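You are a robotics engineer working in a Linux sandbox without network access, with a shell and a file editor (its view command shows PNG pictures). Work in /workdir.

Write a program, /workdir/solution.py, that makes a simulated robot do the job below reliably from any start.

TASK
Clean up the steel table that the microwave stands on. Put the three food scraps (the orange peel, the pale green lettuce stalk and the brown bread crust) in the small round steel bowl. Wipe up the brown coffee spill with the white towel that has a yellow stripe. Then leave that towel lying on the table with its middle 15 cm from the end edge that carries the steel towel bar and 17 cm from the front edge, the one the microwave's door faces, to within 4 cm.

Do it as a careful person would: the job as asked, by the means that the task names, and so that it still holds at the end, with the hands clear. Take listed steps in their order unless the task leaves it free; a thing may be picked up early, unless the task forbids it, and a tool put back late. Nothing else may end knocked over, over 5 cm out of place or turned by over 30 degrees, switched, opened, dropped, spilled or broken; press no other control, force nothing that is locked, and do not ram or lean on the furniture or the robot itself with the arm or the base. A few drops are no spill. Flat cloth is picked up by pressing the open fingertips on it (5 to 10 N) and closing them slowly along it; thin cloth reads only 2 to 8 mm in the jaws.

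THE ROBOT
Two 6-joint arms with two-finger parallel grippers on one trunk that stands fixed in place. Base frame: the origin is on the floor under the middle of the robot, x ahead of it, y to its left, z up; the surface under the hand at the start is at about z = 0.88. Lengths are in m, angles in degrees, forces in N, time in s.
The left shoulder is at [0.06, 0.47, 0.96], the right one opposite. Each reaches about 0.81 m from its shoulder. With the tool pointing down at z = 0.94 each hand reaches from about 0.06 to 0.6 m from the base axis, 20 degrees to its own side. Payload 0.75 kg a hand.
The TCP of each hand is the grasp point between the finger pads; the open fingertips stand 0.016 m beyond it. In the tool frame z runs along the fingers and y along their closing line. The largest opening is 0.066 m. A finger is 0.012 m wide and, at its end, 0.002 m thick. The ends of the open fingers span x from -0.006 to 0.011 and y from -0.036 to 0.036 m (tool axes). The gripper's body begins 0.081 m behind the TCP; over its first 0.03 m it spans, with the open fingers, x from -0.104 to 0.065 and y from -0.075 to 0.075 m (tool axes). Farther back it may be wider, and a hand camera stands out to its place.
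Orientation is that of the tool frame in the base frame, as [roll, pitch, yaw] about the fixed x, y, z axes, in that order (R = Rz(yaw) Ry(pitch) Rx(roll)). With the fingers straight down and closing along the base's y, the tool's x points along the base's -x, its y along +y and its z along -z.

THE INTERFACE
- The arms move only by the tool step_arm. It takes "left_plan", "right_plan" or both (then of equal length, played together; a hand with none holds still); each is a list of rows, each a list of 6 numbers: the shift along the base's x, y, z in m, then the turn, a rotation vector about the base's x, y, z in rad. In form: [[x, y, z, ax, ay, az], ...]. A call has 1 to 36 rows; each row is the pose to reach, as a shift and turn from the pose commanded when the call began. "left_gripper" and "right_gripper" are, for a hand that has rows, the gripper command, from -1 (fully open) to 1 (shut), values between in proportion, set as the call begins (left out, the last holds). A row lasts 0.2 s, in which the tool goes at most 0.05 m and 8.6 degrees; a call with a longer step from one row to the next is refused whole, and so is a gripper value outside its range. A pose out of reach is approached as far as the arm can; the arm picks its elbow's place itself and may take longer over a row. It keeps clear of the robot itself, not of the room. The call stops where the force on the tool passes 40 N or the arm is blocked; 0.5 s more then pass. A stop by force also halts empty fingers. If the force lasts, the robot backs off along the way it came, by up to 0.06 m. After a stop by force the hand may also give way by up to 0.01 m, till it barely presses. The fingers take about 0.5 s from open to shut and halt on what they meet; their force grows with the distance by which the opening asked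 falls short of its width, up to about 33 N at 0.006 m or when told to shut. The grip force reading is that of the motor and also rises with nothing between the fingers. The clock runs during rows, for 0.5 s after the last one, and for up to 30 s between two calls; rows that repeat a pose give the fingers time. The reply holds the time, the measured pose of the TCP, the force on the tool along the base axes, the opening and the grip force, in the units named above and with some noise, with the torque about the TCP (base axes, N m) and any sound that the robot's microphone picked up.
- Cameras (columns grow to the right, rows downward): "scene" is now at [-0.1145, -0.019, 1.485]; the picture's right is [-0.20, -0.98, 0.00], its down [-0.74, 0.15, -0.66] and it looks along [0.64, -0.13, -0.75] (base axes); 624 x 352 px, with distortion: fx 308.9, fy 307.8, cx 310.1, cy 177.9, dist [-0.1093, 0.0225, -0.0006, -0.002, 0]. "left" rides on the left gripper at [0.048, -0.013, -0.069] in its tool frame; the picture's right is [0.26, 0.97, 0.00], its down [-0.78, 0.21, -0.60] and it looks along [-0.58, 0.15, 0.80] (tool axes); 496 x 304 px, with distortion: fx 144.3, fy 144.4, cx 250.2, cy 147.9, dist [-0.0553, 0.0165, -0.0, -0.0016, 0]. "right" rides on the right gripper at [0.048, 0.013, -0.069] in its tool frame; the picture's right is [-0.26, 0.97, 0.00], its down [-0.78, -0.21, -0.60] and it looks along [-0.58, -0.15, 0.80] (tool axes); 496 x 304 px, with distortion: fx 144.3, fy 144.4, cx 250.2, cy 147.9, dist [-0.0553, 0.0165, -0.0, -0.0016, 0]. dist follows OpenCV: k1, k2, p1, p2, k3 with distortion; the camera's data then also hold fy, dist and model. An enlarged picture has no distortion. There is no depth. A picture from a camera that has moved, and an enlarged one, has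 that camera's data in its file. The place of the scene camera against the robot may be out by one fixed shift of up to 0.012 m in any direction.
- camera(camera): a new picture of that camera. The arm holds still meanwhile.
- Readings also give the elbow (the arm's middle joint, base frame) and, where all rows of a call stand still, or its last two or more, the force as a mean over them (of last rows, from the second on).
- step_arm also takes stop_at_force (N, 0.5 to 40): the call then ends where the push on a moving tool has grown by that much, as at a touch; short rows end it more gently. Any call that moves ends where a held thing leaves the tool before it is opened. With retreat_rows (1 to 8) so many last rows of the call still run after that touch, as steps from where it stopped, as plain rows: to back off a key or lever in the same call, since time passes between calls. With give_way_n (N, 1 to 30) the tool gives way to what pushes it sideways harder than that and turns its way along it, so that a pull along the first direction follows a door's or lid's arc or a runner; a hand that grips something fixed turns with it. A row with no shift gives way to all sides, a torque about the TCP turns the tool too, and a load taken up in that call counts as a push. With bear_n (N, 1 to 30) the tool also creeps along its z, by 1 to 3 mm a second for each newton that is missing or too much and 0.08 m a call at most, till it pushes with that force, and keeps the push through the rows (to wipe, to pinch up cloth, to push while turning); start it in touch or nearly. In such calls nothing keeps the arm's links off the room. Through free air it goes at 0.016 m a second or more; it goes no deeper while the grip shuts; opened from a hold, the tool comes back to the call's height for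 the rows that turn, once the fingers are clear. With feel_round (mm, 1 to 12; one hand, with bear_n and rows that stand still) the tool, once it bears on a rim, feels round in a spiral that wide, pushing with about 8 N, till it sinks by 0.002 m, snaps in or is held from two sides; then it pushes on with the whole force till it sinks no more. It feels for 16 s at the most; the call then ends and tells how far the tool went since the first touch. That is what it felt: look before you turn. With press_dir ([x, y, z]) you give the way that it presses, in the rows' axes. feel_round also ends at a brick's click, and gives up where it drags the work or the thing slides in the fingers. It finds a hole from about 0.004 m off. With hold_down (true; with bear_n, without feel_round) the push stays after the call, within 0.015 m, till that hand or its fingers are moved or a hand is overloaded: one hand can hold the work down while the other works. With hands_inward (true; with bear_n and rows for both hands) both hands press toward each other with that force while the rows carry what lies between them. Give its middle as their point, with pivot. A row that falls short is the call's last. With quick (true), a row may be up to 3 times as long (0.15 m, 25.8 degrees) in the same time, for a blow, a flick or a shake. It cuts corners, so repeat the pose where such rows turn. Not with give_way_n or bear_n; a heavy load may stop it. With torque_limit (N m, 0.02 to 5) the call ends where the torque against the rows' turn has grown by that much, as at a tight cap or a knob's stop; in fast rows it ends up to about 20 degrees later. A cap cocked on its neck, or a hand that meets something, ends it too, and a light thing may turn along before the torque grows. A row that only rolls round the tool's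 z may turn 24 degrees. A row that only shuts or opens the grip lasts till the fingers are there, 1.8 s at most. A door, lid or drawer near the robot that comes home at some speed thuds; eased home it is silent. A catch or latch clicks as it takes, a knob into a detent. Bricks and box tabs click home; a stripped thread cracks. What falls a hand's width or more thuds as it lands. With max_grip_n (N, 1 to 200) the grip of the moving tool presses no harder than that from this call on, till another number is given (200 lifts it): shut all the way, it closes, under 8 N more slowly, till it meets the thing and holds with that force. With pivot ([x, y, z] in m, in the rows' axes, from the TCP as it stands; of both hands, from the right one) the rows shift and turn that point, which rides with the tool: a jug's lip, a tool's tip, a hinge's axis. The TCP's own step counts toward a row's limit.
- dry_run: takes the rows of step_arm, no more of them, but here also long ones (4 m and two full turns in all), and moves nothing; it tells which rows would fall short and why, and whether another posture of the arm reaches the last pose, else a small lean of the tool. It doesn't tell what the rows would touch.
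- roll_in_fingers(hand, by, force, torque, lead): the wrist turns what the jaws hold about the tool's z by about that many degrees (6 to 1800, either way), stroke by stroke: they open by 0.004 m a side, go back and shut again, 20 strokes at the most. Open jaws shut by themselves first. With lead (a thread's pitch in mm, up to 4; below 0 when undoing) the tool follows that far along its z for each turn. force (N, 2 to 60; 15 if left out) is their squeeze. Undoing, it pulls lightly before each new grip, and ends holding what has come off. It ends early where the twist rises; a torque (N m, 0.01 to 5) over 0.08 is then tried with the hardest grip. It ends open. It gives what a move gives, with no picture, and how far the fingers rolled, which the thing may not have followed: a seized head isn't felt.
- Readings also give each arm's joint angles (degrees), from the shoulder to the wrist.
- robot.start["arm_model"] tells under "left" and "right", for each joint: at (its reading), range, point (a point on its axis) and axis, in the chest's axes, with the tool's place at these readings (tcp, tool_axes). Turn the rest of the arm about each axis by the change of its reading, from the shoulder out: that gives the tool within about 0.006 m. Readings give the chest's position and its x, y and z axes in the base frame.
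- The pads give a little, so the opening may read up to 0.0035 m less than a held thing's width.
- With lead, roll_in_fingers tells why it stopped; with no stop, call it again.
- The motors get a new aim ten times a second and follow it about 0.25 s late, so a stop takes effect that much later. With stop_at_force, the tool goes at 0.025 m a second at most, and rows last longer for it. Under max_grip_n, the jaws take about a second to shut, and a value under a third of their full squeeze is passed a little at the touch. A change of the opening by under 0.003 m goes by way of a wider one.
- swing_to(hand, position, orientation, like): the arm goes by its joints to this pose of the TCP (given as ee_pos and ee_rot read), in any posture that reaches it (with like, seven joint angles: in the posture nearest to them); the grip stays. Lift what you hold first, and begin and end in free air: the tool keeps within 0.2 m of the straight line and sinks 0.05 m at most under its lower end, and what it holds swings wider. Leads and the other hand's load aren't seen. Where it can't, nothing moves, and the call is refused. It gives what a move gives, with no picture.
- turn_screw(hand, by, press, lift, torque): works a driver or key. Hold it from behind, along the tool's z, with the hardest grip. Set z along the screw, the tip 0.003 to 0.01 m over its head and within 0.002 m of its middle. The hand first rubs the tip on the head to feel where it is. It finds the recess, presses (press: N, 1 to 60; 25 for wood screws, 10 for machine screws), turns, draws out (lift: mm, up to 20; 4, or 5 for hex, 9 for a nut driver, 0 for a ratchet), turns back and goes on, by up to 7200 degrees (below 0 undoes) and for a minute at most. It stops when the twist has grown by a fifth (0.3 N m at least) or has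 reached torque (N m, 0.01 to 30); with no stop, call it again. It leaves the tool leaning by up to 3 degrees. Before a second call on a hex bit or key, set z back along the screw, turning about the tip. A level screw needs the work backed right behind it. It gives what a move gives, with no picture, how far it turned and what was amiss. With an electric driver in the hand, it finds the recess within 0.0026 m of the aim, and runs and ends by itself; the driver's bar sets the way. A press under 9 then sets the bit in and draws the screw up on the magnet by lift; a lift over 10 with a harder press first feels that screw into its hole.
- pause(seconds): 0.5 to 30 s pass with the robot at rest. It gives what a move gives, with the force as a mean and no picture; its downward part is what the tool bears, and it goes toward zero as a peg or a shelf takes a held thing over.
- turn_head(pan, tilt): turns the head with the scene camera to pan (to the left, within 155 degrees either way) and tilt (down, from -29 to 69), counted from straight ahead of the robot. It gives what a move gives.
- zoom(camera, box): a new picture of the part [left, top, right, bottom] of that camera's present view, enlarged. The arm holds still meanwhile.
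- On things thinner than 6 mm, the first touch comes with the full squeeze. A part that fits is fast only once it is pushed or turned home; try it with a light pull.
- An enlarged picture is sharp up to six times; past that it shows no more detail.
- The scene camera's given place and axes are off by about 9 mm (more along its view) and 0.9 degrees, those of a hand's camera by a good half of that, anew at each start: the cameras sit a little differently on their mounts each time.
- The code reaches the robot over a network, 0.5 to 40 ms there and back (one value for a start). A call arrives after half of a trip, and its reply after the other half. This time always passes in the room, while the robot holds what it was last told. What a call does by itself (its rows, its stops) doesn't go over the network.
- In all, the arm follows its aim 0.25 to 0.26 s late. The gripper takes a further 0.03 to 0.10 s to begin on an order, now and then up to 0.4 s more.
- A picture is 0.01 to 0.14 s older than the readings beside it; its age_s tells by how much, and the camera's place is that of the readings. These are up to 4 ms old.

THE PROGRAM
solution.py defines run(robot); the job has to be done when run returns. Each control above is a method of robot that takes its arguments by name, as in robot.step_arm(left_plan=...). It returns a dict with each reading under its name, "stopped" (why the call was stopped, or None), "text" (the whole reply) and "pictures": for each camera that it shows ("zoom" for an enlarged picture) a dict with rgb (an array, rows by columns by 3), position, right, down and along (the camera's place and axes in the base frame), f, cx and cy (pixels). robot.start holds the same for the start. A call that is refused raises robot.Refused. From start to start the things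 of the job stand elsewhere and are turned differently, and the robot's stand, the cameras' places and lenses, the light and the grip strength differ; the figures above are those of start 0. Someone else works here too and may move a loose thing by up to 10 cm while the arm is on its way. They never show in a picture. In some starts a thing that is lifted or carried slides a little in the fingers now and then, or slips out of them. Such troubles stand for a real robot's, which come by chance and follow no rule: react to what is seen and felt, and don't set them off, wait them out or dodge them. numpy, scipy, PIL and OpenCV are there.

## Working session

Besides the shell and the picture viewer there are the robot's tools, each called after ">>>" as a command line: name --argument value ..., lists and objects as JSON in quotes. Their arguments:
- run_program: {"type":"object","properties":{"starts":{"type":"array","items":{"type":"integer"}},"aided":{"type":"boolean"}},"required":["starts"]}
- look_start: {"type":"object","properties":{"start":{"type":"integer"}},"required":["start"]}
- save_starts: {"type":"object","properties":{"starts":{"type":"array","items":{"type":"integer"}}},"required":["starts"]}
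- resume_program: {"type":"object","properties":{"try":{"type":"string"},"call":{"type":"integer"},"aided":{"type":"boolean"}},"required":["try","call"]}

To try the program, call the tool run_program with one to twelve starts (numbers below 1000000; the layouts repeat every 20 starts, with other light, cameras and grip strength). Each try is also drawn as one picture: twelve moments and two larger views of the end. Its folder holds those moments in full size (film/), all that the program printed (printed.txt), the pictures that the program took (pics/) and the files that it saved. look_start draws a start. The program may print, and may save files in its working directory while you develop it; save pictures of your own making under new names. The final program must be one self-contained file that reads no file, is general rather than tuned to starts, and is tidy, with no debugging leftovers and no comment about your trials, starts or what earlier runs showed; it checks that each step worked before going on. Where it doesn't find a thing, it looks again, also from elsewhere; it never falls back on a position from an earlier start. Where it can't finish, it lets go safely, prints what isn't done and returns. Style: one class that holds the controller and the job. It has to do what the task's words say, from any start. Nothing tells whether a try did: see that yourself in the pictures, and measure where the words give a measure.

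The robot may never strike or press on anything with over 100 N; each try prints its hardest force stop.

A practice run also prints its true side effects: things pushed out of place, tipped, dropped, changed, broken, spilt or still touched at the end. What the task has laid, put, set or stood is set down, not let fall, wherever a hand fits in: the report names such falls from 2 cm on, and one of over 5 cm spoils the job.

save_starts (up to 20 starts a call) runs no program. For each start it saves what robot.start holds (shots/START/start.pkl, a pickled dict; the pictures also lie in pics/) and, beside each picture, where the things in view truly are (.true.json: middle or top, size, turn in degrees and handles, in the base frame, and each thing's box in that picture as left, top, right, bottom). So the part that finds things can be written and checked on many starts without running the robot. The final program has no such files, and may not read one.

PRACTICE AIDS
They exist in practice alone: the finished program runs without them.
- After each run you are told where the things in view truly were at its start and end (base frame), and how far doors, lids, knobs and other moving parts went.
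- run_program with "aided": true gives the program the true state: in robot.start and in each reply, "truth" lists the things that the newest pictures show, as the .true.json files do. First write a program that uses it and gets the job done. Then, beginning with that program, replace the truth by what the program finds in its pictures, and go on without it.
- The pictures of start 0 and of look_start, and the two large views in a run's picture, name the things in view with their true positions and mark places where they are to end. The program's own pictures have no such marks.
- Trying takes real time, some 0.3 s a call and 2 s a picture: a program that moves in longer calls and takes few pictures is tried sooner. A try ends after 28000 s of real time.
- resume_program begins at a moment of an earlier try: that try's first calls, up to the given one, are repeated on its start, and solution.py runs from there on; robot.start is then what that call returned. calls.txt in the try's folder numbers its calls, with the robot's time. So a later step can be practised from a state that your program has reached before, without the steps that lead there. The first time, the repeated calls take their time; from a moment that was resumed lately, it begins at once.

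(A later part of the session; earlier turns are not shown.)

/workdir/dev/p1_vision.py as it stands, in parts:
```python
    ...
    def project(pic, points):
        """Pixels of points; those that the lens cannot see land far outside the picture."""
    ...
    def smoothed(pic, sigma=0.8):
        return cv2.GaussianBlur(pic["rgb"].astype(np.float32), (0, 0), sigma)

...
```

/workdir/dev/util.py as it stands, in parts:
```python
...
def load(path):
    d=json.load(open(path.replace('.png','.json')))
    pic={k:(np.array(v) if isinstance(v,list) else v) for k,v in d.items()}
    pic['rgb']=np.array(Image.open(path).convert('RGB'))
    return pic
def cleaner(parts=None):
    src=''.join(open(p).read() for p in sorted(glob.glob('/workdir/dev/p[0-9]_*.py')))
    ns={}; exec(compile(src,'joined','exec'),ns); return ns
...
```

View /tmp/v.png

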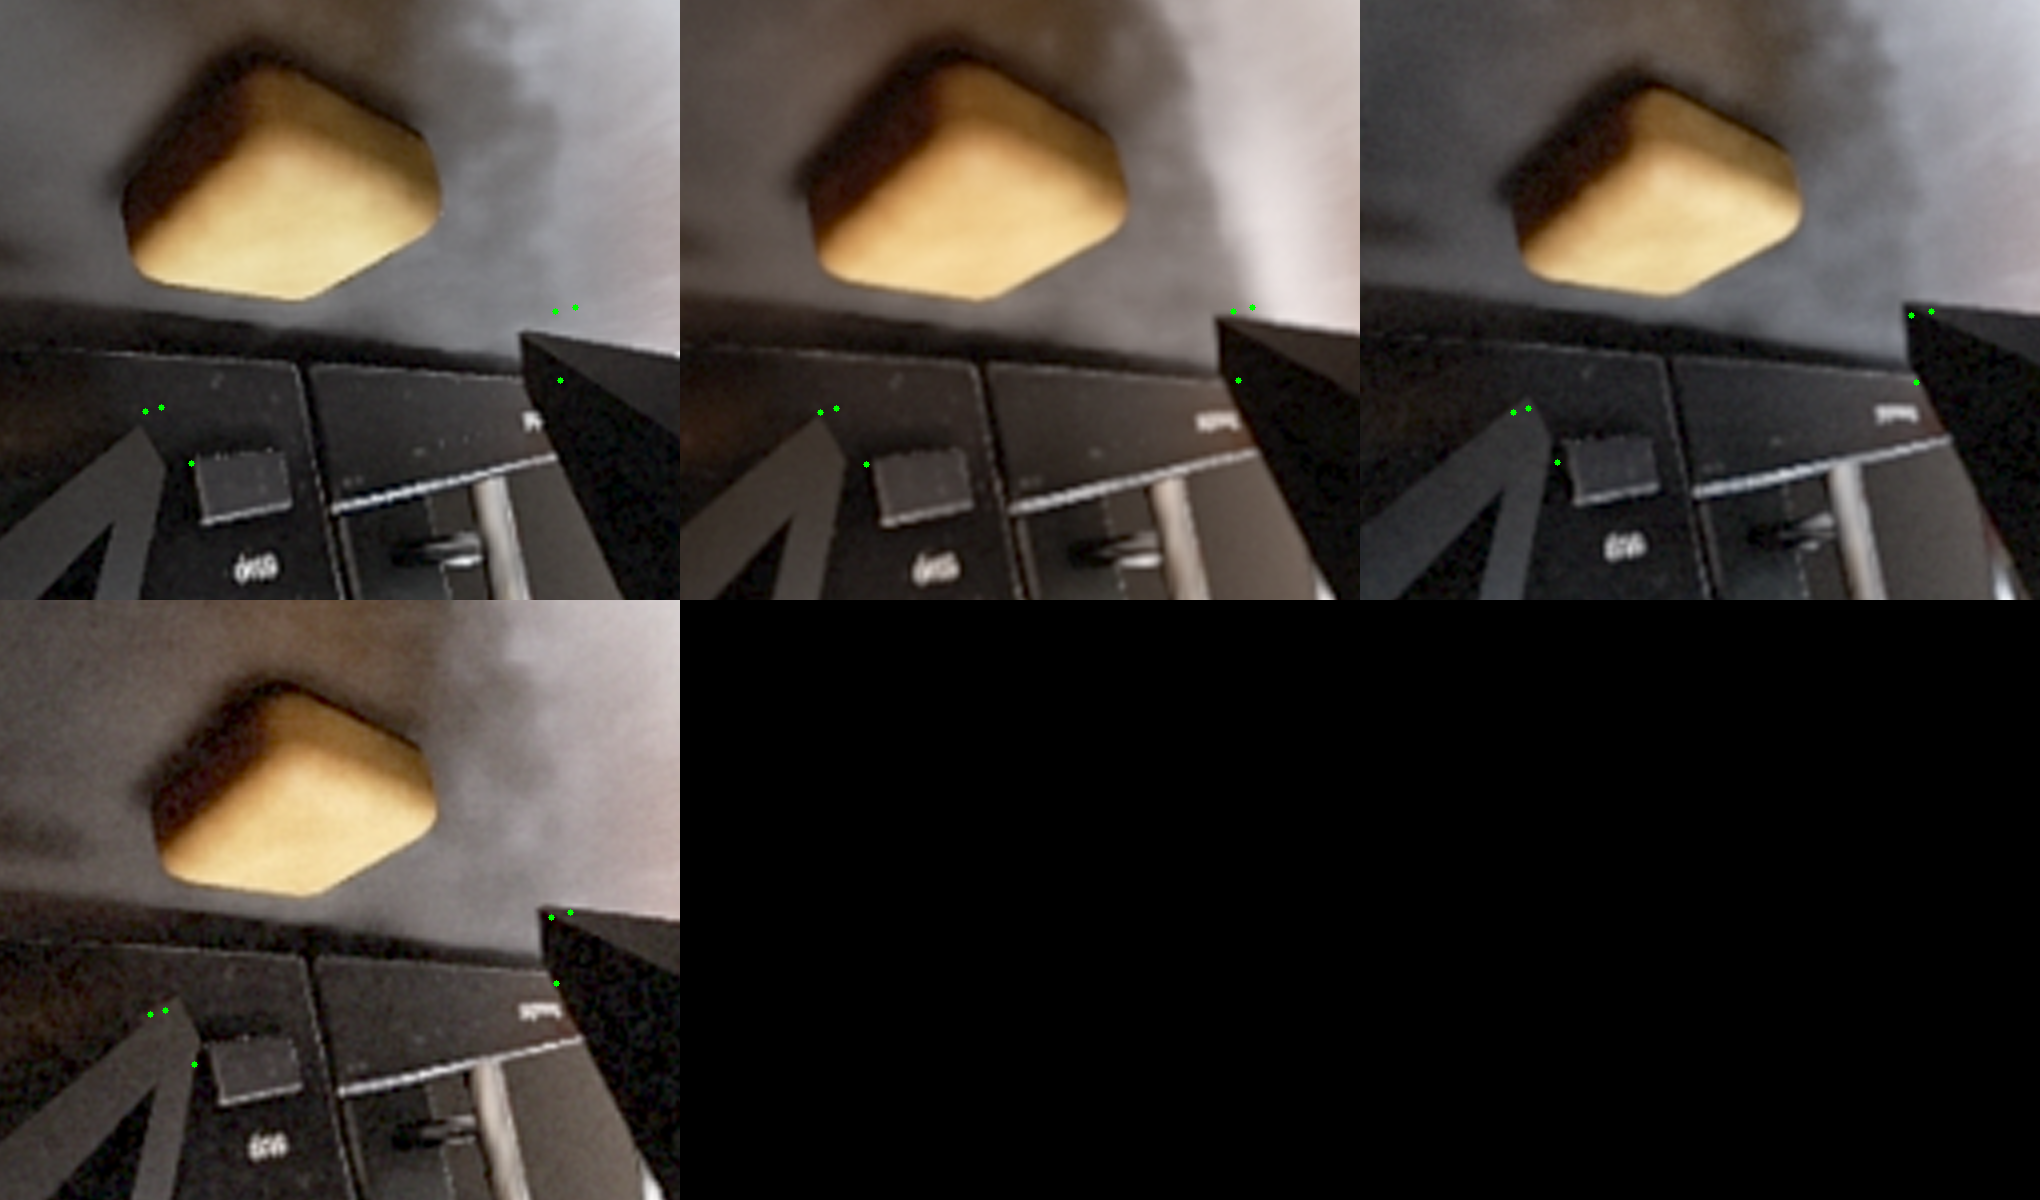

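```bash
cd /workdir; sed -n 276,308p runs/041_start777/log.txt | cut -c1-330; echo ...; sed -n 679,714p runs/041_start777/log.txt | cut -c1-330
```

```text
choose_scrap [] -> [{'xy': [0.7143, -0.1518], 'turn': 139.433, 'size': [0.0415, 0.0378], 'whole': True}, 'right', False] 
switch_to ['right'] -> [0.0257, -0.0094] 
  #111 t174.8 r n2 d[0. 0. 0.] {'right_gripper': -1.0} [0.149, -0.6993, 1.1722] [-176.3, -3.3, 114.2] F [0.3, 2.2, -4.2] w 0.0655 0.1  
  #112 t182.7 r n36 d[ 514.  517. -193.]  [0.6571, -0.185, 0.9684] [-178.0, 46.1, -163.2] F [-16.8, -10.0, -0.6] w 0.0655 0.0  
  #113 t183.7 r n1 d[ 26.  11. -12.]  [0.6842, -0.1751, 0.9558] [-177.7, 49.9, -164.0] F [-17.9, -11.9, 0.2] w 0.0655 0.2  
travel ['right', [0.6895, -0.175, 0.9635, 14.433, 52.0], {'xy': [0.74, -0.1612], 'turn': 139.433, 'size': [0.0415, 0.0378], 'whole': True}] -> None 
  #114 camera {'camera': 'right'}
      truth [('orange', [0.654, 0.086, 0.9], 135.0), ('soup b', [0.676, 0.101, 0.906], 145.0), ('lettuc', [0.66, 0.112, 0.906], 150.0), ('bread ', [0.721, -0.148, 0.889], -41.0), ('yellow', [0.425, -0.208, 0.884], None)]
calibrate ['right', 'pic', [0.6907, -0.1753, 0.9632, 14.2331, 52.5706]] -> None {'left': [-1.1, 1.7, -0.1, -4.6], 'right': [-0.4, -1.8, -2.6, 1.5]}
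  #115 zoom {'camera': 'right', 'box': [176, 0, 311, 87]}
      truth [('orange', [0.654, 0.086, 0.9], 135.0), ('soup b', [0.676, 0.101, 0.906], 145.0), ('lettuc', [0.66, 0.112, 0.906], 150.0), ('bread ', [0.721, -0.148, 0.889], -41.0), ('yellow', [0.425, -0.208, 0.884], None)]
   seen [([0.749, -0.162], [47, 45], 0)]
   seen [([0.749, -0.163], [47, 41], 1)]
check_scrap ['right', {'xy': [0.7486, -0.1628], 'turn': 138.677, 'size': [0.0415, 0.0378], 'whole': True}] -> None [0.0322, -0.0101]
  #116 t185.8 r n6 d[ 39.  10. -29.]  [0.7223, -0.1589, 0.9275] [179.8, 49.9, -165.7] F [-28.4, -15.1, -1.9] w 0.0655 0.0  
  #117 camera {'camera': 'right'}
      truth [('orange', [0.654, 0.086, 0.9], 135.0), ('soup b', [0.676, 0.101, 0.906], 145.0), ('lettuc', [0.66, 0.112, 0.906], 150.0), ('bread ', [0.721, -0.148, 0.889], -41.0), ('yellow', [0.425, -0.208, 0.884], None)]
calibrate ['right', 'pic', [0.7301, -0.1618, 0.9353, 14.1363, 52.703]] -> None {'left': [-1.1, 1.7, -0.1, -4.6], 'right': [-0.5, -1.8, -2.6, 1.3]}
  #118 zoom {'camera': 'right', 'box': [126, 0, 322, 103]}
      truth [('orange', [0.654, 0.086, 0.9], 135.0), ('soup b', [0.676, 0.101, 0.906], 145.0), ('lettuc', [0.66, 0.112, 0.906], 150.0), ('bread ', [0.721, -0.148, 0.889], -41.0), ('yellow', [0.425, -0.208, 0.884], None)]
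   seen [([0.753, -0.165], [47, 47], 1)]
   seen [([0.752, -0.165], [46, 46], 1)]
check_scrap ['right', {'xy': [0.7524, -0.1655], 'turn': 138.1189, 'size': [0.0415, 0.0378], 'whole': True}] -> None [0.036, -0.0128]
  #119 t187.1 r n2 d[ 5. -6. -1.]  [0.7274, -0.1637, 0.9273] [179.7, 49.9, -165.9] F [-28.3, -14.3, -1.8] w 0.0655 0.0  
  #120 t188.6 r n5 d[ 0. -1.  0.] {'bear_n': 3} [0.7284, -0.1647, 0.9201] [179.5, 50.2, -166.0] F [4.9, 3.1, 6.1] w 0.0655 0.1  
  #121 t190.1 r n5 d[-0. -1.  0.] {'bear_n': 3} [0.7277, -0.1654, 0.9092] [179.6, 50.2, -165.9] F [5.8, 3.5, 6.4] w 0.0655 0.0  
  #122 t191.8 r n5 d[ 0. -0.  0.] {'bear_n': 3} [0.7292, -0.1651, 0.9056] [178.8, 50.8, -166.6] F [7.4, 3.9, 7.1] w 0.0655 0.2  
  #123 t193.1 r n4 d[0. 0. 0.] {'bear_n': 3} [0.7293, -0.1651, 0.9047] [178.6, 51.0, -166.9] F [11.1, 7.1, 7.4] w 0.0655 0.2  
  #124 t194.4 r n4 d[0. 0. 0.] {'bear_n': 3} [0.7294, -0.1651, 0.9046] [178.5, 51.0, -166.9] F [6.3, 3.8, 7.8] w 0.0655 0.3  
  #125 t195.8 r n4 d[0. 0. 0.] {'bear_n': 3} [0.7294, -0.1651, 0.9046] [178.5, 51.0, -167.0] F [5.9, 3.6, 6.9] w 0.0655 0.1  
sink ['right', [0.7362, -0.1702, 0.8985, 13.677, 52.0]] -> 0.0138 
pick_up TROUBLE the fingers touched something above the table
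  #126 t196.9 r n3 d[ 6.  4. 59.]  [0.7348, -0.1645, 0.9316] [-179.8, 52.2, -165.3] F [-9.6, -6.0, -5.1] w 0.0655 0.2  
...
choose_scrap [] -> [{'xy': [0.7101, -0.1627], 'turn': 144.2853, 'size': [0.0423, 0.0378], 'whole': True}, 'right', False] 
switch_to ['right'] -> [0.0371, -0.0164] 
  #258 t420.6 r n2 d[0. 0. 0.] {'right_gripper': -1.0} [0.1497, -0.6985, 1.1476] [-178.0, -1.9, 111.6] F [2.7, -5.9, 5.3] w 0.0655 0.1  
  #259 t428.6 r n36 d[ 543.  521. -181.]  [0.6858, -0.1766, 0.9582] [-178.0, 50.4, -174.7] F [-17.8, -12.2, -0.2] w 0.0655 0.1  
travel ['right', [0.6955, -0.1815, 0.9635, 4.2853, 52.0], {'xy': [0.7472, -0.1791], 'turn': 144.2853, 'size': [0.0423, 0.0378], 'whole': True}] -> None 
  #260 camera {'camera': 'right'}
      truth [('orange', [0.654, 0.086, 0.9], 135.0), ('soup b', [0.676, 0.101, 0.906], 145.0), ('lettuc', [0.66, 0.112, 0.906], 150.0), ('bread ', [0.718, -0.16, 0.889], -34.0), ('yellow', [0.425, -0.208, 0.884], None)]
calibrate ['right', 'pic', [0.6935, -0.1777, 0.9654, 4.2323, 53.0231]] -> None {'left': [-1.1, 1.7, -0.1, -4.6], 'right': [-0.5, -1.8, -2.6, 1.3]}
  #261 zoom {'camera': 'right', 'box': [166, 0, 296, 89]}
      truth [('orange', [0.654, 0.086, 0.9], 135.0), ('soup b', [0.676, 0.101, 0.906], 145.0), ('lettuc', [0.66, 0.112, 0.906], 150.0), ('bread ', [0.718, -0.16, 0.889], -34.0), ('yellow', [0.425, -0.208, 0.884], None)]
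   seen [([0.745, -0.178], [48, 43], 1)]
   seen [([0.744, -0.178], [47, 40], 1)]
check_scrap ['right', {'xy': [0.7435, -0.1778], 'turn': 143.437, 'size': [0.0423, 0.0378], 'whole': True}] -> None [0.0312, -0.0143]
  #262 t430.5 r n5 d[ 32.   2. -32.]  [0.7176, -0.1718, 0.9285] [-179.1, 50.3, -175.8] F [-26.2, -15.3, -0.7] w 0.0655 0.1  
  #263 camera {'camera': 'right'}
      truth [('orange', [0.654, 0.086, 0.9], 135.0), ('soup b', [0.676, 0.101, 0.906], 145.0), ('lettuc', [0.66, 0.112, 0.906], 150.0), ('bread ', [0.718, -0.16, 0.889], -34.0), ('yellow', [0.425, -0.208, 0.884], None)]
calibrate ['right', 'pic', [0.7258, -0.1743, 0.9361, 3.7447, 53.0403]] -> None {'left': [-1.1, 1.7, -0.1, -4.6], 'right': [-0.5, -1.8, -2.6, 1.3]}
  #264 zoom {'camera': 'right', 'box': [126, 0, 319, 102]}
      truth [('orange', [0.654, 0.086, 0.9], 135.0), ('soup b', [0.676, 0.101, 0.906], 145.0), ('lettuc', [0.66, 0.112, 0.906], 150.0), ('bread ', [0.718, -0.16, 0.889], -34.0), ('yellow', [0.425, -0.208, 0.884], None)]
   seen [([0.748, -0.179], [50, 46], 1)]
   seen [([0.748, -0.179], [49, 44], 1)]
check_scrap ['right', {'xy': [0.7479, -0.1788], 'turn': 143.5051, 'size': [0.0423, 0.0378], 'whole': True}] -> None [0.0356, -0.0153]
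  #265 t431.9 r n2 d[ 5. -3. -2.]  [0.7227, -0.1739, 0.9268] [-179.9, 49.9, -176.3] F [-25.2, -13.7, -1.1] w 0.0655 0.0  
  #266 t433.5 r n5 d[ 0. -1.  0.] {'bear_n': 3} [0.7234, -0.175, 0.9181] [179.8, 50.2, -176.6] F [4.6, 3.4, 6.5] w 0.0655 0.0  
  #267 t435.0 r n5 d[-0. -0.  0.] {'bear_n': 3} [0.7233, -0.1757, 0.9089] [179.9, 50.0, -176.6] F [-1.6, -1.0, 4.2] w 0.0655 0.1  
  #268 t436.5 r n5 d[ 0. -0.  0.] {'bear_n': 3} [0.7237, -0.1758, 0.8976] [179.7, 50.2, -176.7] F [3.9, 3.1, 5.5] w 0.0655 0.1  
  #269 t437.6 r n3 d[0. 0. 0.] {'bear_n': 3} [0.7244, -0.1757, 0.8913] [179.8, 50.3, -176.6] F [5.4, 3.7, 5.4] w 0.0655 0.1  
sink ['right', [0.7315, -0.1784, 0.8985, 3.437, 52.0]] -> 0.0 
  #270 t438.3 r n1 d[0. 0. 5.]  [0.7245, -0.1758, 0.8909] [-179.5, 50.5, -175.9] F [-2.4, -0.9, 2.4] w 0.0655 0.4  
  #271 t440.6 r n6 d[0. 0. 0.] {'max_grip_n': 15, 'right_gripper': 1.0} [0.7244, -0.1762, 0.891] [-179.5, 50.6, -176.1] F [1.2, 2.9, 3.5] w 0.0526 13.6  
  #272 t441.4 r n1 d[ 0.  0. 20.]  [0.7219, -0.1775, 0.8914] [-179.1, 49.2, -175.8] F [-1.8, -1.4, -3.6] w 0.0526 13.3  
  #273 t443.1 r n6 d[0. 0. 0.] {'max_grip_n': 15, 'right_gripper': 1.0} [0.7215, -0.1778, 0.8915] [-178.7, 49.0, -175.5] F [0.5, 0.6, -4.2] w 0.0526 14.1  
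  #274 t444.2 r n3 d[ 6.  4. 67.]  [0.7311, -0.172, 0.9431] [178.8, 51.6, -177.5] F [-3.6, -1.2, -6.4] w 0.0526 13.3  
  #275 t445.7 r n5 d[-46.  -9.  -5.]  [0.6862, -0.1827, 0.9458] [-178.3, 47.8, -175.6] F [24.8, 15.1, -0.1] w 0.0526 13.9  
pick_up ['right', {'xy': [0.7479, -0.1788], 'turn': 143.5051, 'size': [0.0423, 0.0378], 'whole': True}] -> None 
  #276 t448.7 r n11 d[-221.  115.  -10.]  [0.4657, -0.0656, 0.9652] [-175.2, 39.8, 153.1] F [-14.7, -23.5, -4.6] w 0.0526 13.9  
```

```bash
cd /workdir; ls shots | tr '\n' ' '; cat dev/util.py; cat > dev/fin1.py <<'E'
import sys,pickle; sys.path.insert(0,'dev')
from util import *
out=[]
for s in (0,3,7,11):
    st=pickle.load(open(f'shots/{s}/start.pkl','rb'))
    row=[]
    for h in ('left','right'):
        p=st['pictures'][h]; S=3
        im=cv2.resize(np.uint8(255*(p['rgb'][...,::-1]/255)**0.6),None,fx=S,fy=S,interpolation=cv2.INTER_CUBIC)
        row.append(im[80*S:230*S,110*S:390*S])
    out.append(np.hstack(row))
cv2.imwrite('/tmp/v.png',np.vstack(out))
E
python3 dev/fin1.py
```

```text
0 1 10 11 12 13 14 15 16 17 18 19 2 3 4 5 6 7 8 9 import json,numpy as np,cv2,pickle,glob,os
from PIL import Image
def load(path):
    d=json.load(open(path.replace('.png','.json')))
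    pic={k:(np.array(v) if isinstance(v,list) else v) for k,v in d.items()}
    pic['rgb']=np.array(Image.open(path).convert('RGB'))
    return pic
def cleaner(parts=None):
    src=''.join(open(p).read() for p in sorted(glob.glob('/workdir/dev/p[0-9]_*.py')))
    ns={}; exec(compile(src,'joined','exec'),ns); return ns
def tile(ims,cols,out):
    h=max(i.shape[0] for i in ims); w=max(i.shape[1] for i in ims)
    rows=(len(ims)+cols-1)//cols
    big=np.zeros((rows*h,cols*w,3),np.uint8)
    for k,i in enumerate(ims): big[k//cols*h:k//cols*h+i.shape[0],k%cols*w:k%cols*w+i.shape[1]]=i
    Image.fromarray(big).save(out)
def rep(c,T,scraps):
    out=[]
    for x in scraps:
        n=min(['orange peel','lettuce stalk','bread crust'],key=lambda n:np.linalg.norm(x['xy']-T[n]['centre'][:2]))
        e=(x['xy']-T[n]['centre'][:2])*1e3
        out.append(f"{n[:3] if np.linalg.norm(e)<45 else 'FALSE'} e({e[0]:.0f},{e[1]:.0f}) a{c.wrap(x['turn']-T[n]['yaw'],90):.0f} s{x['size'][0]*1e3:.0f}x{x['size'][1]*1e3:.0f} h{x.get('hue',0):.2f} p{x.get('pallor',0):.2f} f{x.get('filled',0):.2f}{'' if x['whole'] else ' cut'}")
    return ' | '.join(out)
```

View /tmp/v.png

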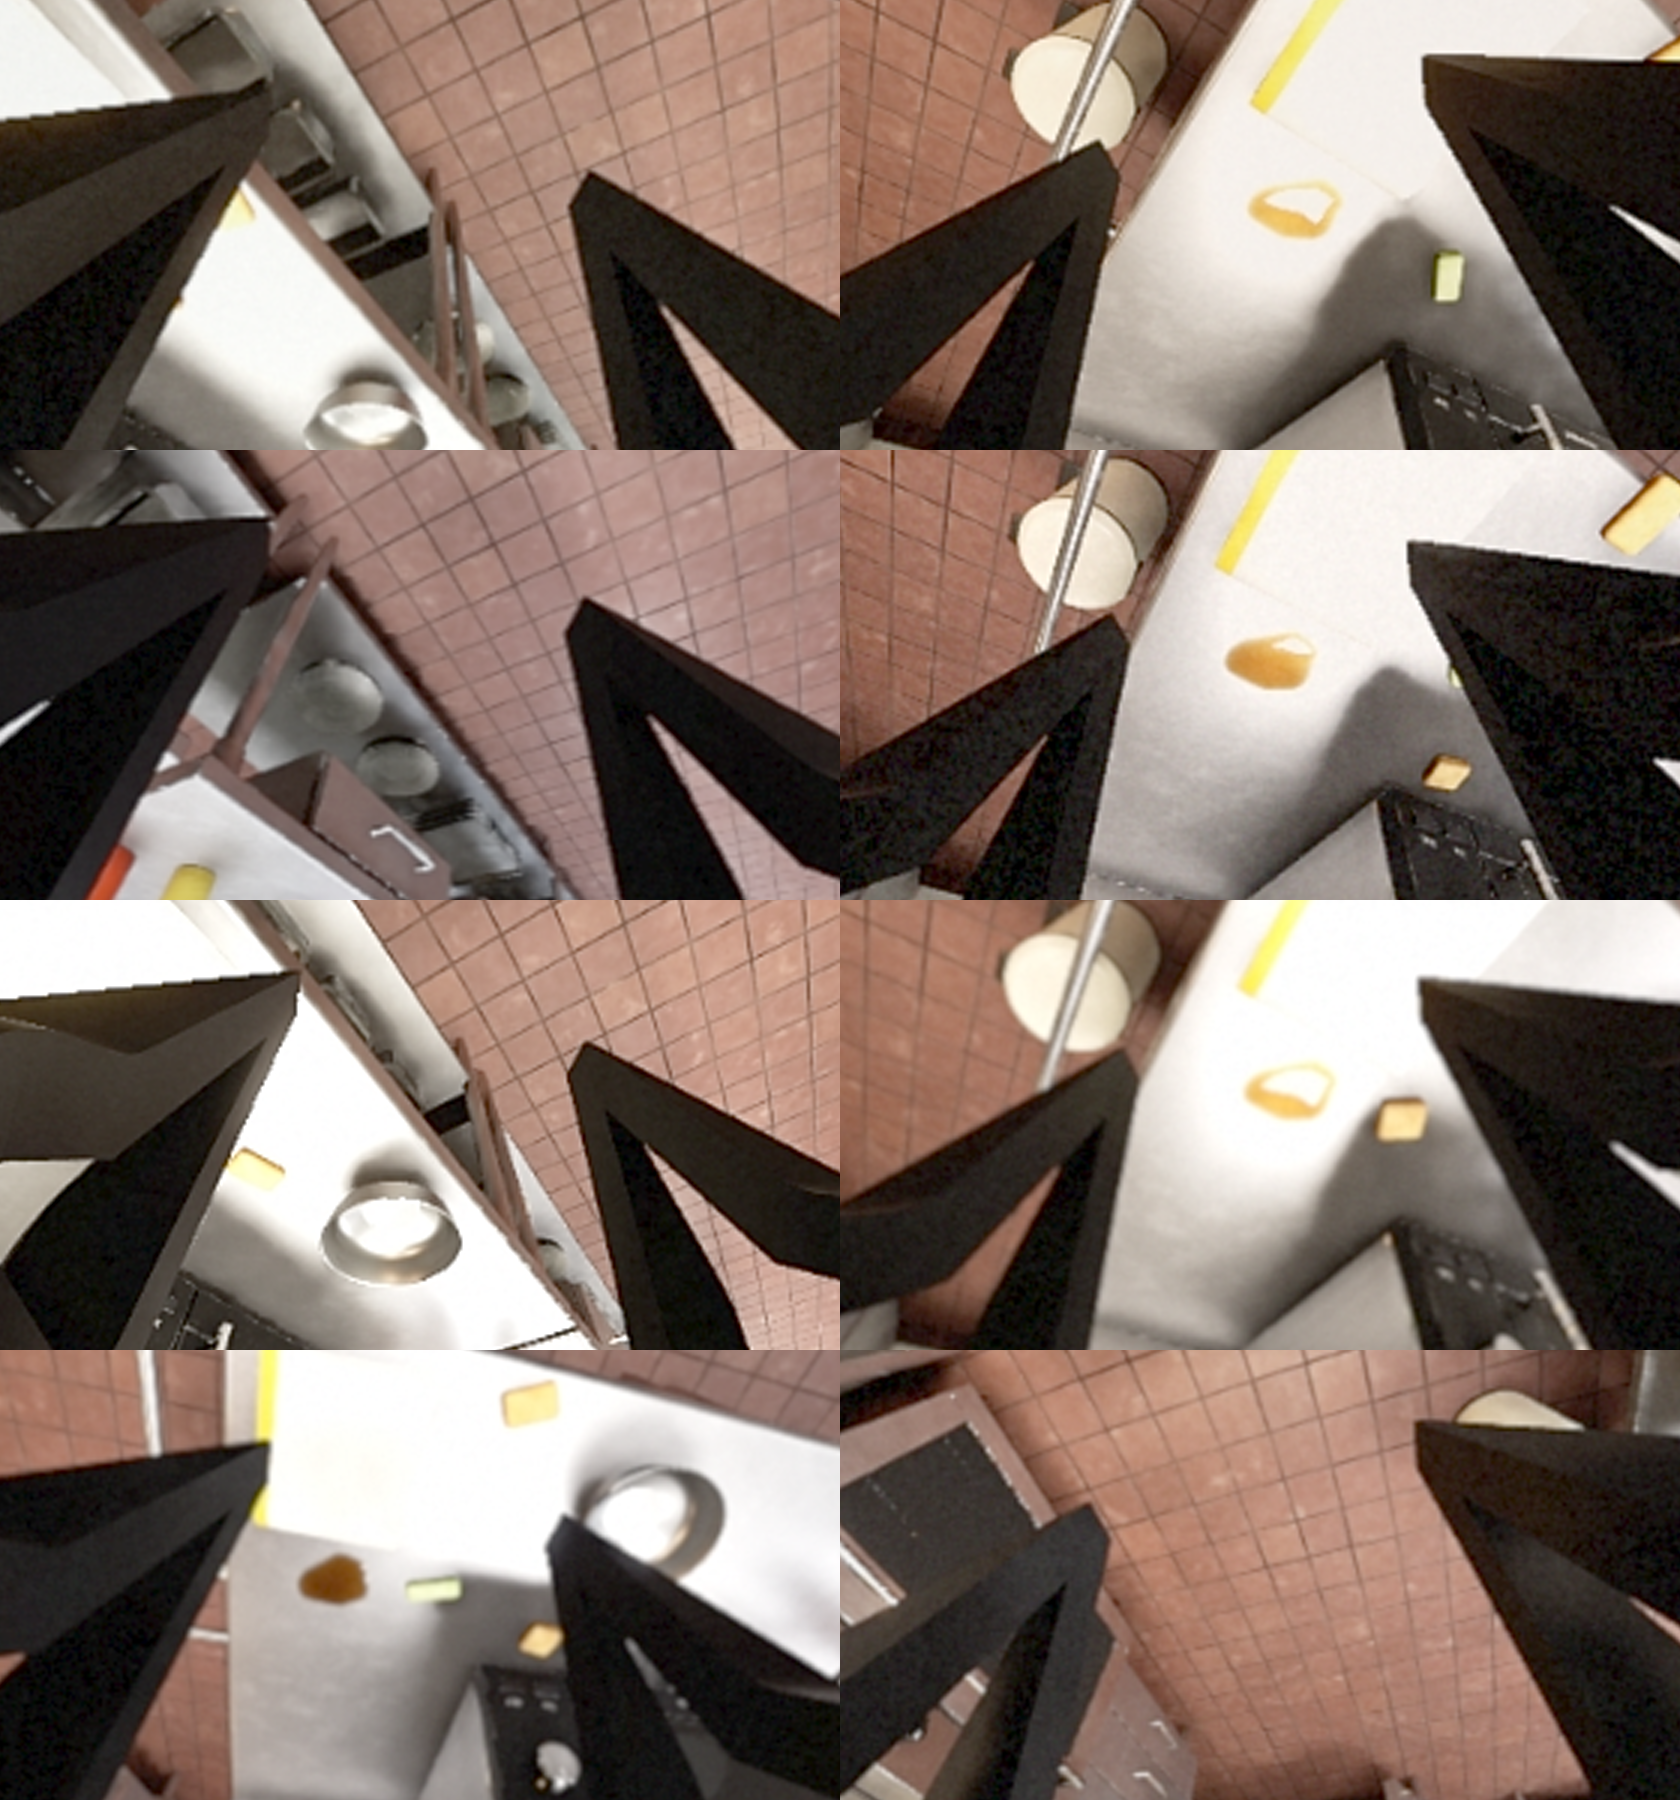

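```bash
cd /workdir; ls runs/041_start777 | head -20; ls runs/041_start777/pics | head; cat > dev/fin2.py <<'E'
import sys,pickle; sys.path.insert(0,'dev')
from util import *
from scipy.spatial.transform import Rotation as R
from scipy.optimize import minimize
ns=cleaner(); T=ns['TableCleaner']
data=[]
for s in range(20):
    st=pickle.load(open(f'shots/{s}/start.pkl','rb'))
    for h in ('left','right'):
        p=st['pictures'][h]
        b=np.log(T.smoothed(p,1.0).mean(axis=2)+20)
        g=[cv2.Sobel(b,-1,*o) for o in((1,0),(0,1))]
        data.append((s,h,p,g,np.array(st[h+'_ee_pos']),R.from_euler('xyz',st[h+'_ee_rot'],degrees=True),st[h+'_grip_width']))
def votes(d,O,shifts):
    s,h,p,g,tcp,fr,w=d; v=0
    line=np.linspace(O[:-1],O[1:],8,endpoint=False,axis=1).reshape(-1,3)
    for side in(-1,1):
        P=(line+[0,w/2,0])*[1,side,1]
        px=T.project(p,tcp+(P-shifts[:,None])@fr.as_matrix().T).astype(np.float32)
        gx,gy=(cv2.remap(x,px,None,cv2.INTER_LINEAR) for x in g)
        st=np.gradient(px,axis=1); st/=np.linalg.norm(st,axis=-1,keepdims=True)
        v=v+np.tanh(side*(gy*st[...,0]-gx*st[...,1])/2).mean(axis=1)
    return v
r=np.arange(-8,8.1,1)*1e-3; G=np.stack(np.meshgrid(r,r,r),-1).reshape(-1,3)
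O=np.array([[0.014,0.008,-0.004],[0.008,0.001,0.016],[-0.004,0,0.016],[-0.010,0,-0.004]])
if __name__=='__main__':
  for it in range(4):
    S=[]
    for d in data:
        v=votes(d,O,G); s=G[v.argmax()]; v=votes(d,O,s+G/6); S.append((s+G[v.argmax()]/6,v.max()))
    sh=np.array([x[0] for x in S]); print('score',np.mean([x[1] for x in S]).round(3),np.min([x[1] for x in S]).round(3),'mean L',(sh[::2].mean(0)*1e3).round(1),'R',(sh[1::2].mean(0)*1e3).round(1),'sd',(sh.std(0)*1e3).round(1))
    m=sh.mean(0)*[1,0,1]; sh=sh-m; O=O-m
    def mk(x): 
        Q=O.copy(); Q[:,:2]+=x.reshape(4,2)*1e-3; Q[1,2]=Q[2,2]=O[1,2]; return Q
    f=lambda x:-np.mean([votes(d,mk(x),s[None])[0] for d,s in zip(data,sh)])
    x=minimize(f,np.zeros(8),method='Powell',options=dict(xtol=0.05,ftol=1e-3)).x; O=mk(x); print((O*1e3).round(1).tolist())
  print(np.c_[sh*1e3,[x[1] for x in S]].round(2))
E
python3 dev/fin2.py
```

```text
c004_scene.json
c004_scene.png
c006_scene.json
c006_scene.png
c007_zoom.json
c007_zoom.png
c008_left.json
c008_left.png
c009_right.json
c009_right.png
c010_zoom.json
c010_zoom.png
c011_zoom.json
c011_zoom.png
c012_zoom.json
c012_zoom.png
c016_left.json
c016_left.png
c017_zoom.json
c017_zoom.png
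000_left.json
000_left.png
000_right.json
000_right.png
000_scene.json
000_scene.png
006_scene.json
006_scene.png
008_scene.json
008_scene.png
score 1.323 1.016 mean L [-1.1  1.1  3.3] R [-0.   0.7  4.1] sd [3.7 3.  4.7]
[[13.7, 8.3, -7.7], [9.2, 0.1, 12.3], [-1.9, -0.0, 12.3], [-5.7, 0.4, -7.7]]
score 1.748 1.408 mean L [-0.5  1.  -1.1] R [0.5 0.7 0.1] sd [3.7 3.2 4.8]
[[13.5, 8.4, -7.2], [9.1, -0.1, 12.8], [-0.4, -0.4, 12.8], [-5.7, 0.7, -7.2]]
score 1.78 1.394 mean L [-0.5  1.  -0.6] R [0.5 0.6 0.5] sd [3.7 3.2 4.8]
[[13.4, 8.5, -7.2], [9.1, -0.2, 12.8], [-0.0, -0.5, 12.8], [-5.9, 0.7, -7.2]]
score 1.782 1.389 mean L [-0.5  1.1 -0.5] R [0.5 0.6 0.6] sd [3.7 3.3 4.8]
[[13.5, 8.4, -7.2], [9.1, -0.1, 12.8], [0.0, -0.5, 12.8], [-5.9, 0.7, -7.2]]
[[-3.   -0.5   5.3   1.39]
 [-5.84 -0.83  3.8   1.83]
 [ 0.16  1.83 -3.2   1.87]
 [ 4.83  3.67 -5.86  1.86]
 [-8.67  3.83  5.3   1.77]
 [ 9.   -0.17 -9.36  1.83]
 [-4.5   1.67  1.3   1.55]
 [ 1.83 -1.67 -0.36  1.88]
 [-2.   -5.17  0.47  1.75]
 [-1.34  3.17 -2.7   1.83]
 [-0.34  2.67 -1.36  1.85]
 [-1.84 -6.83  9.3   1.89]
 [-4.67  2.5   3.64  1.8 ]
 [ 4.83  2.33  4.64  1.76]
 [-2.   -2.5  -6.36  1.82]
 [-0.17 -3.83 -2.36  1.75]
 [-2.67 -6.33  3.97  1.78]
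 [-0.    2.83  8.97  1.77]
 [-3.    2.   -4.7   1.72]
 [-1.17 -1.67  5.14  1.77]
 [ 1.83 -2.17 -0.7   1.84]
 [ 5.66  3.   -9.36  1.65]
 [ 0.66  1.67 -1.7   1.85]
 [-4.84  1.    5.47  1.56]
 [ 5.33 -0.17 -4.03  1.76]
 [ 3.66  0.67  1.97  1.8 ]
 [ 2.16 -5.   -4.2   1.73]
 [-3.84  4.   -0.86  1.84]
 [ 4.66  3.67 -5.53  1.72]
 [-1.5   4.17  4.3   1.82]
 [ 3.    3.67  3.64  1.68]
 [ 3.66 -4.   -2.03  1.88]
 [ 0.66  5.5   0.64  1.89]
 [-0.5   2.67  4.3   1.85]
 [ 3.5   6.67 -5.03  1.7 ]
 [-4.5   1.33  0.14  1.83]
 [-2.67  3.83  8.14  1.82]
 [ 2.    1.17 -1.86  1.83]
 [ 0.83  3.83 -6.2   1.91]
 [ 0.83  0.17 -2.7   1.82]]
```

```bash
cd /workdir; cat > dev/fin3.py <<'E'
import sys,pickle,re; sys.path.insert(0,'dev')
from fin2 import *
def pics(run,hand):
    last=None
    for l in open(f'{run}/log.txt'):
        m=re.match(r'  #(\d+) t[\d.]+ (\w) .*?\[([-\d.]+), ([-\d.]+), ([-\d.]+)\] \[([-\d.]+), ([-\d.]+), ([-\d.]+)\] F.* w ([\d.]+)',l)
        if m and m.group(2)==hand[0]: last=np.array(m.groups()[2:],float)
        m=re.match(r"  #(\d+) camera \{'camera': '%s'"%hand,l)
        f=m and f'{run}/c{int(m.group(1)):03d}_{hand}.png'
        if m and last is not None and os.path.exists(f):
            p=load(f); b=np.log(T.smoothed(p,1.0).mean(axis=2)+20)
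            yield (int(m.group(1)),hand,p,[cv2.Sobel(b,-1,*o) for o in((1,0),(0,1))],last[:3],R.from_euler('xyz',last[3:6],degrees=True),last[6])
O=np.array([[13.5,8.4,-7.2],[9.1,-0.1,12.8],[0.0,-0.5,12.8],[-5.9,0.7,-7.2]])*1e-3
r=np.arange(-12,12.1,1.2)*1e-3; G=np.stack(np.meshgrid(r,r,r),-1).reshape(-1,3)
def fit(d):
    v=votes(d,O,G); s=G[v.argmax()]; v=votes(d,O,s+G/8); return s+G[v.argmax()]/8,v.max()
if __name__=='__main__':
    for run in ('runs/041_start777','runs/041_start717'):
        for h in('left','right'):
            print(run,h)
            for d in list(pics(run,h))[:9]:
                s,v=fit(d); print('  ',d[0],d[6],(s*1e3).round(1),v.round(2))
    seen={}; 
    for run in sorted(glob.glob('runs/0[2-4]*_start*')):
        k=run.split('start')[1]
        if k in seen or not os.path.exists(run+'/log.txt'): continue
        try: seen[k]=[np.r_[fit(next(pics(run,h)))] for h in('left','right')]
        except StopIteration: pass
    A=np.array(list(seen.values())); print(len(A),'mean',(A[...,:3].mean(0)*1e3).round(1),'sd',(A[...,:3].std(0)*1e3).round(1),'max',(abs(A[...,:3]).max(0)*1e3).round(1),'score',np.percentile(A[...,3],[0,2,10,50]).round(2))
E
time python3 dev/fin3.py
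```

```text
runs/041_start777 left
   8 0.0659 [-2.7 -3.9 -5. ] 1.79
   16 0.0659 [-1.7 -1.8 -6.9] 1.84
   19 0.0659 [-2.7 -0.8 -6.2] 1.2
   22 0.0659 [-3.8  0.9  0.3] 1.26
   35 0.0338 [-3.8 -0.8 -2. ] 1.4
   84 0.0659 [-1.1 -2.  -7.8] 1.73
   87 0.0659 [-1.4 -1.7 -6.8] 1.89
   100 0.0223 [-8.4 -2.  12.6] 0.95
   292 0.0655 [-1.7 -1.7 -7.4] 1.72
runs/041_start777 right
   9 0.0659 [ 2.1  4.  -0.6] 1.58
   51 0.0659 [ 3.6  5.8 -1.4] 1.78
   54 0.0659 [ 3.6  6.  -1.4] 1.77
   57 0.0659 [ 3.4  5.4 -1.4] 1.8
   114 0.0655 [ 1.8  5.8 -0. ] 0.99
   117 0.0655 [-1.8  6.9  7. ] 0.97
   133 0.0655 [-1.5  6.7  6.6] 0.99
   136 0.0655 [-1.8  7.   6.6] 0.98
   151 0.0655 [-1.2  6.7  7.5] 1.07
runs/041_start717 left
   8 0.066 [-2.6 -1.4  2.7] 1.81
   16 0.066 [-1.5  0.4  1.6] 1.8
   19 0.066 [-5.   3.6  7.2] 1.11
   22 0.066 [-2.7  1.3  2.8] 1.2
   68 0.066 [-1.7  0.4  1. ] 1.59
   71 0.066 [-1.8  0.1  1.9] 1.78
   83 0.0225 [-2.6  0.3  1.8] 0.77
   98 0.066 [  6.1  -8.7 -13.5] 1.18
   101 0.066 [-2.7  1.   2.5] 1.24
runs/041_start717 right
   9 0.066 [-0.5  2.2  1.6] 1.56
   31 0.066 [0.6 3.6 0.6] 1.68
   34 0.066 [0.7 3.1 0.9] 1.66
   37 0.066 [0.9 3.  0.6] 1.7
   130 0.066 [-0.9  3.3  1.9] 1.03
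   133 0.066 [-3.6  4.3  8.4] 1.04
   207 0.0655 [0.9 3.6 1. ] 1.81
   237 0.066 [0.3 3.6 1. ] 1.81
   240 0.066 [0.9 3.3 0.7] 1.68
90 mean [[-0.5 -0.8 -1.4]
 [ 0.4  0.7 -1.1]] sd [[4.3 3.1 4.5]
 [3.8 3.2 4.7]] max [[11.7  8.7 13.5]
 [10.1  7.  13.4]] score [1.24 1.54 1.68 1.8 ]
real	0m23.899s
user	0m18.782s
sys	0m5.690s
```

```bash
cd /workdir; grep -n "TROUBLE\|pick_up\|choose_scrap\|plan_room \[\] -> \[\|slide_bowl" runs/041_start718/log.txt | cut -c1-200 | head -40; cat runs/041_start718/printed.txt
```

```text
41:choose_scrap [] -> [{'xy': [0.4155, -0.1798], 'turn': 137.0601, 'size': [0.0618, 0.0245], 'whole': True}, 'right', True] 
82:pick_up ['right', {'xy': [0.4077, -0.1659], 'turn': 136.2858, 'size': [0.0618, 0.0245], 'whole': True}] -> None 
125:choose_scrap [] -> [{'xy': [0.3234, -0.1788], 'turn': 24.7922, 'size': [0.0503, 0.0355], 'whole': True}, 'left', True] 
138:check_scrap TROUBLE a scrap is no longer where it was
139:pick_up TROUBLE a scrap is no longer where it was
161:choose_scrap [] -> [{'xy': [0.3233, -0.1787], 'turn': 24.5915, 'size': [0.0504, 0.0355], 'whole': True}, 'left', True] 
203:pick_up ['left', {'xy': [0.3024, -0.1855], 'turn': 24.0494, 'size': [0.0504, 0.0355], 'whole': True}] -> None 
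239:plan_room [] -> ['left', [-0.0693, 0.04]] 
270:slide_bowl ['left', [-0.0693, 0.04]] -> None 
289:choose_scrap [] -> [{'xy': [0.5258, 0.0608], 'turn': 145.472, 'size': [0.0409, 0.0398], 'whole': True}, 'left', True] 
320:pick_up ['left', {'xy': [0.5192, 0.0626], 'turn': 146.4842, 'size': [0.0409, 0.0398], 'whole': True}] -> None 
326:check_bowl TROUBLE the bowl is no longer where it was
327:put_in_bowl TROUBLE the bowl is no longer where it was
383:choose_scrap [] -> [{'xy': [0.3123, -0.3289], 'turn': 3.265, 'size': [0.0681, 0.0254], 'whole': True}, 'right', True] 
395:check_scrap TROUBLE a scrap is no longer where it was
396:pick_up TROUBLE a scrap is no longer where it was
441:choose_scrap [] -> [{'xy': [0.3111, -0.3294], 'turn': 179.8863, 'size': [0.0738, 0.0273], 'whole': True}, 'right', True] 
453:check_scrap TROUBLE a scrap is no longer where it was
454:pick_up TROUBLE a scrap is no longer where it was
486:choose_scrap [] -> [{'xy': [0.2912, -0.1694], 'turn': 2.1086, 'size': [0.0526, 0.0472], 'whole': True}, 'right', True] 
498:check_scrap TROUBLE a scrap is no longer where it was
499:pick_up TROUBLE a scrap is no longer where it was
531:choose_scrap [] -> [{'xy': [0.3461, -0.3321], 'turn': 177.8895, 'size': [0.0754, 0.0247], 'whole': True}, 'right', True] 
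543:check_scrap TROUBLE a scrap is no longer where it was
544:pick_up TROUBLE a scrap is no longer where it was
583:choose_scrap [] -> [{'xy': [0.3642, -0.1591], 'turn': 97.3332, 'size': [0.0545, 0.0271], 'whole': True}, 'left', True] 
596:check_scrap TROUBLE a scrap is no longer where it was
597:pick_up TROUBLE a scrap is no longer where it was
643:choose_scrap [] -> [{'xy': [0.2995, -0.3298], 'turn': 2.2967, 'size': [0.0477, 0.0249], 'whole': True}, 'right', True] 
655:check_scrap TROUBLE a scrap is no longer where it was
656:pick_up TROUBLE a scrap is no longer where it was
688:choose_scrap [] -> [{'xy': [0.2946, -0.1745], 'turn': 173.9523, 'size': [0.0475, 0.042], 'whole': True}, 'left', True] 
701:check_scrap TROUBLE a scrap is no longer where it was
702:pick_up TROUBLE a scrap is no longer where it was
748:choose_scrap [] -> [{'xy': [0.2996, -0.3324], 'turn': 178.4296, 'size': [0.0482, 0.0266], 'whole': True}, 'right', True] 
760:check_scrap TROUBLE a scrap is no longer where it was
761:pick_up TROUBLE a scrap is no longer where it was
793:choose_scrap [] -> [{'xy': [0.2929, -0.1768], 'turn': 170.205, 'size': [0.0406, 0.0338], 'whole': True}, 'left', True] 
833:pick_up TROUBLE the fingers closed on nothing
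875:choose_scrap [] -> [{'xy': [0.3456, -0.1832], 'turn': 101.8107, 'size': [0.0531, 0.0314], 'whole': True}, 'right', True] 
Looking again, because a scrap is no longer where it was.
Looking again, because the bowl is no longer where it was.
Looking again, because a scrap is no longer where it was.
Looking again, because a scrap is no longer where it was.
Looking again, because a scrap is no longer where it was.
Looking again, because a scrap is no longer where it was.
Looking again, because a scrap is no longer where it was.
Looking again, because a scrap is no longer where it was.
Looking again, because a scrap is no longer where it was.
Looking again, because a scrap is no longer where it was.
Looking again, because the fingers closed on nothing.
Looking again, because a scrap is no longer where it was.
Not done: putting the scraps in the bowl, because the bowl or a scrap was not found.
Done: leaving the bowl in its place.
Done: wiping up the spill.
Done: laying the towel in its place.
real 1812 sim 993.8 calls 463
```

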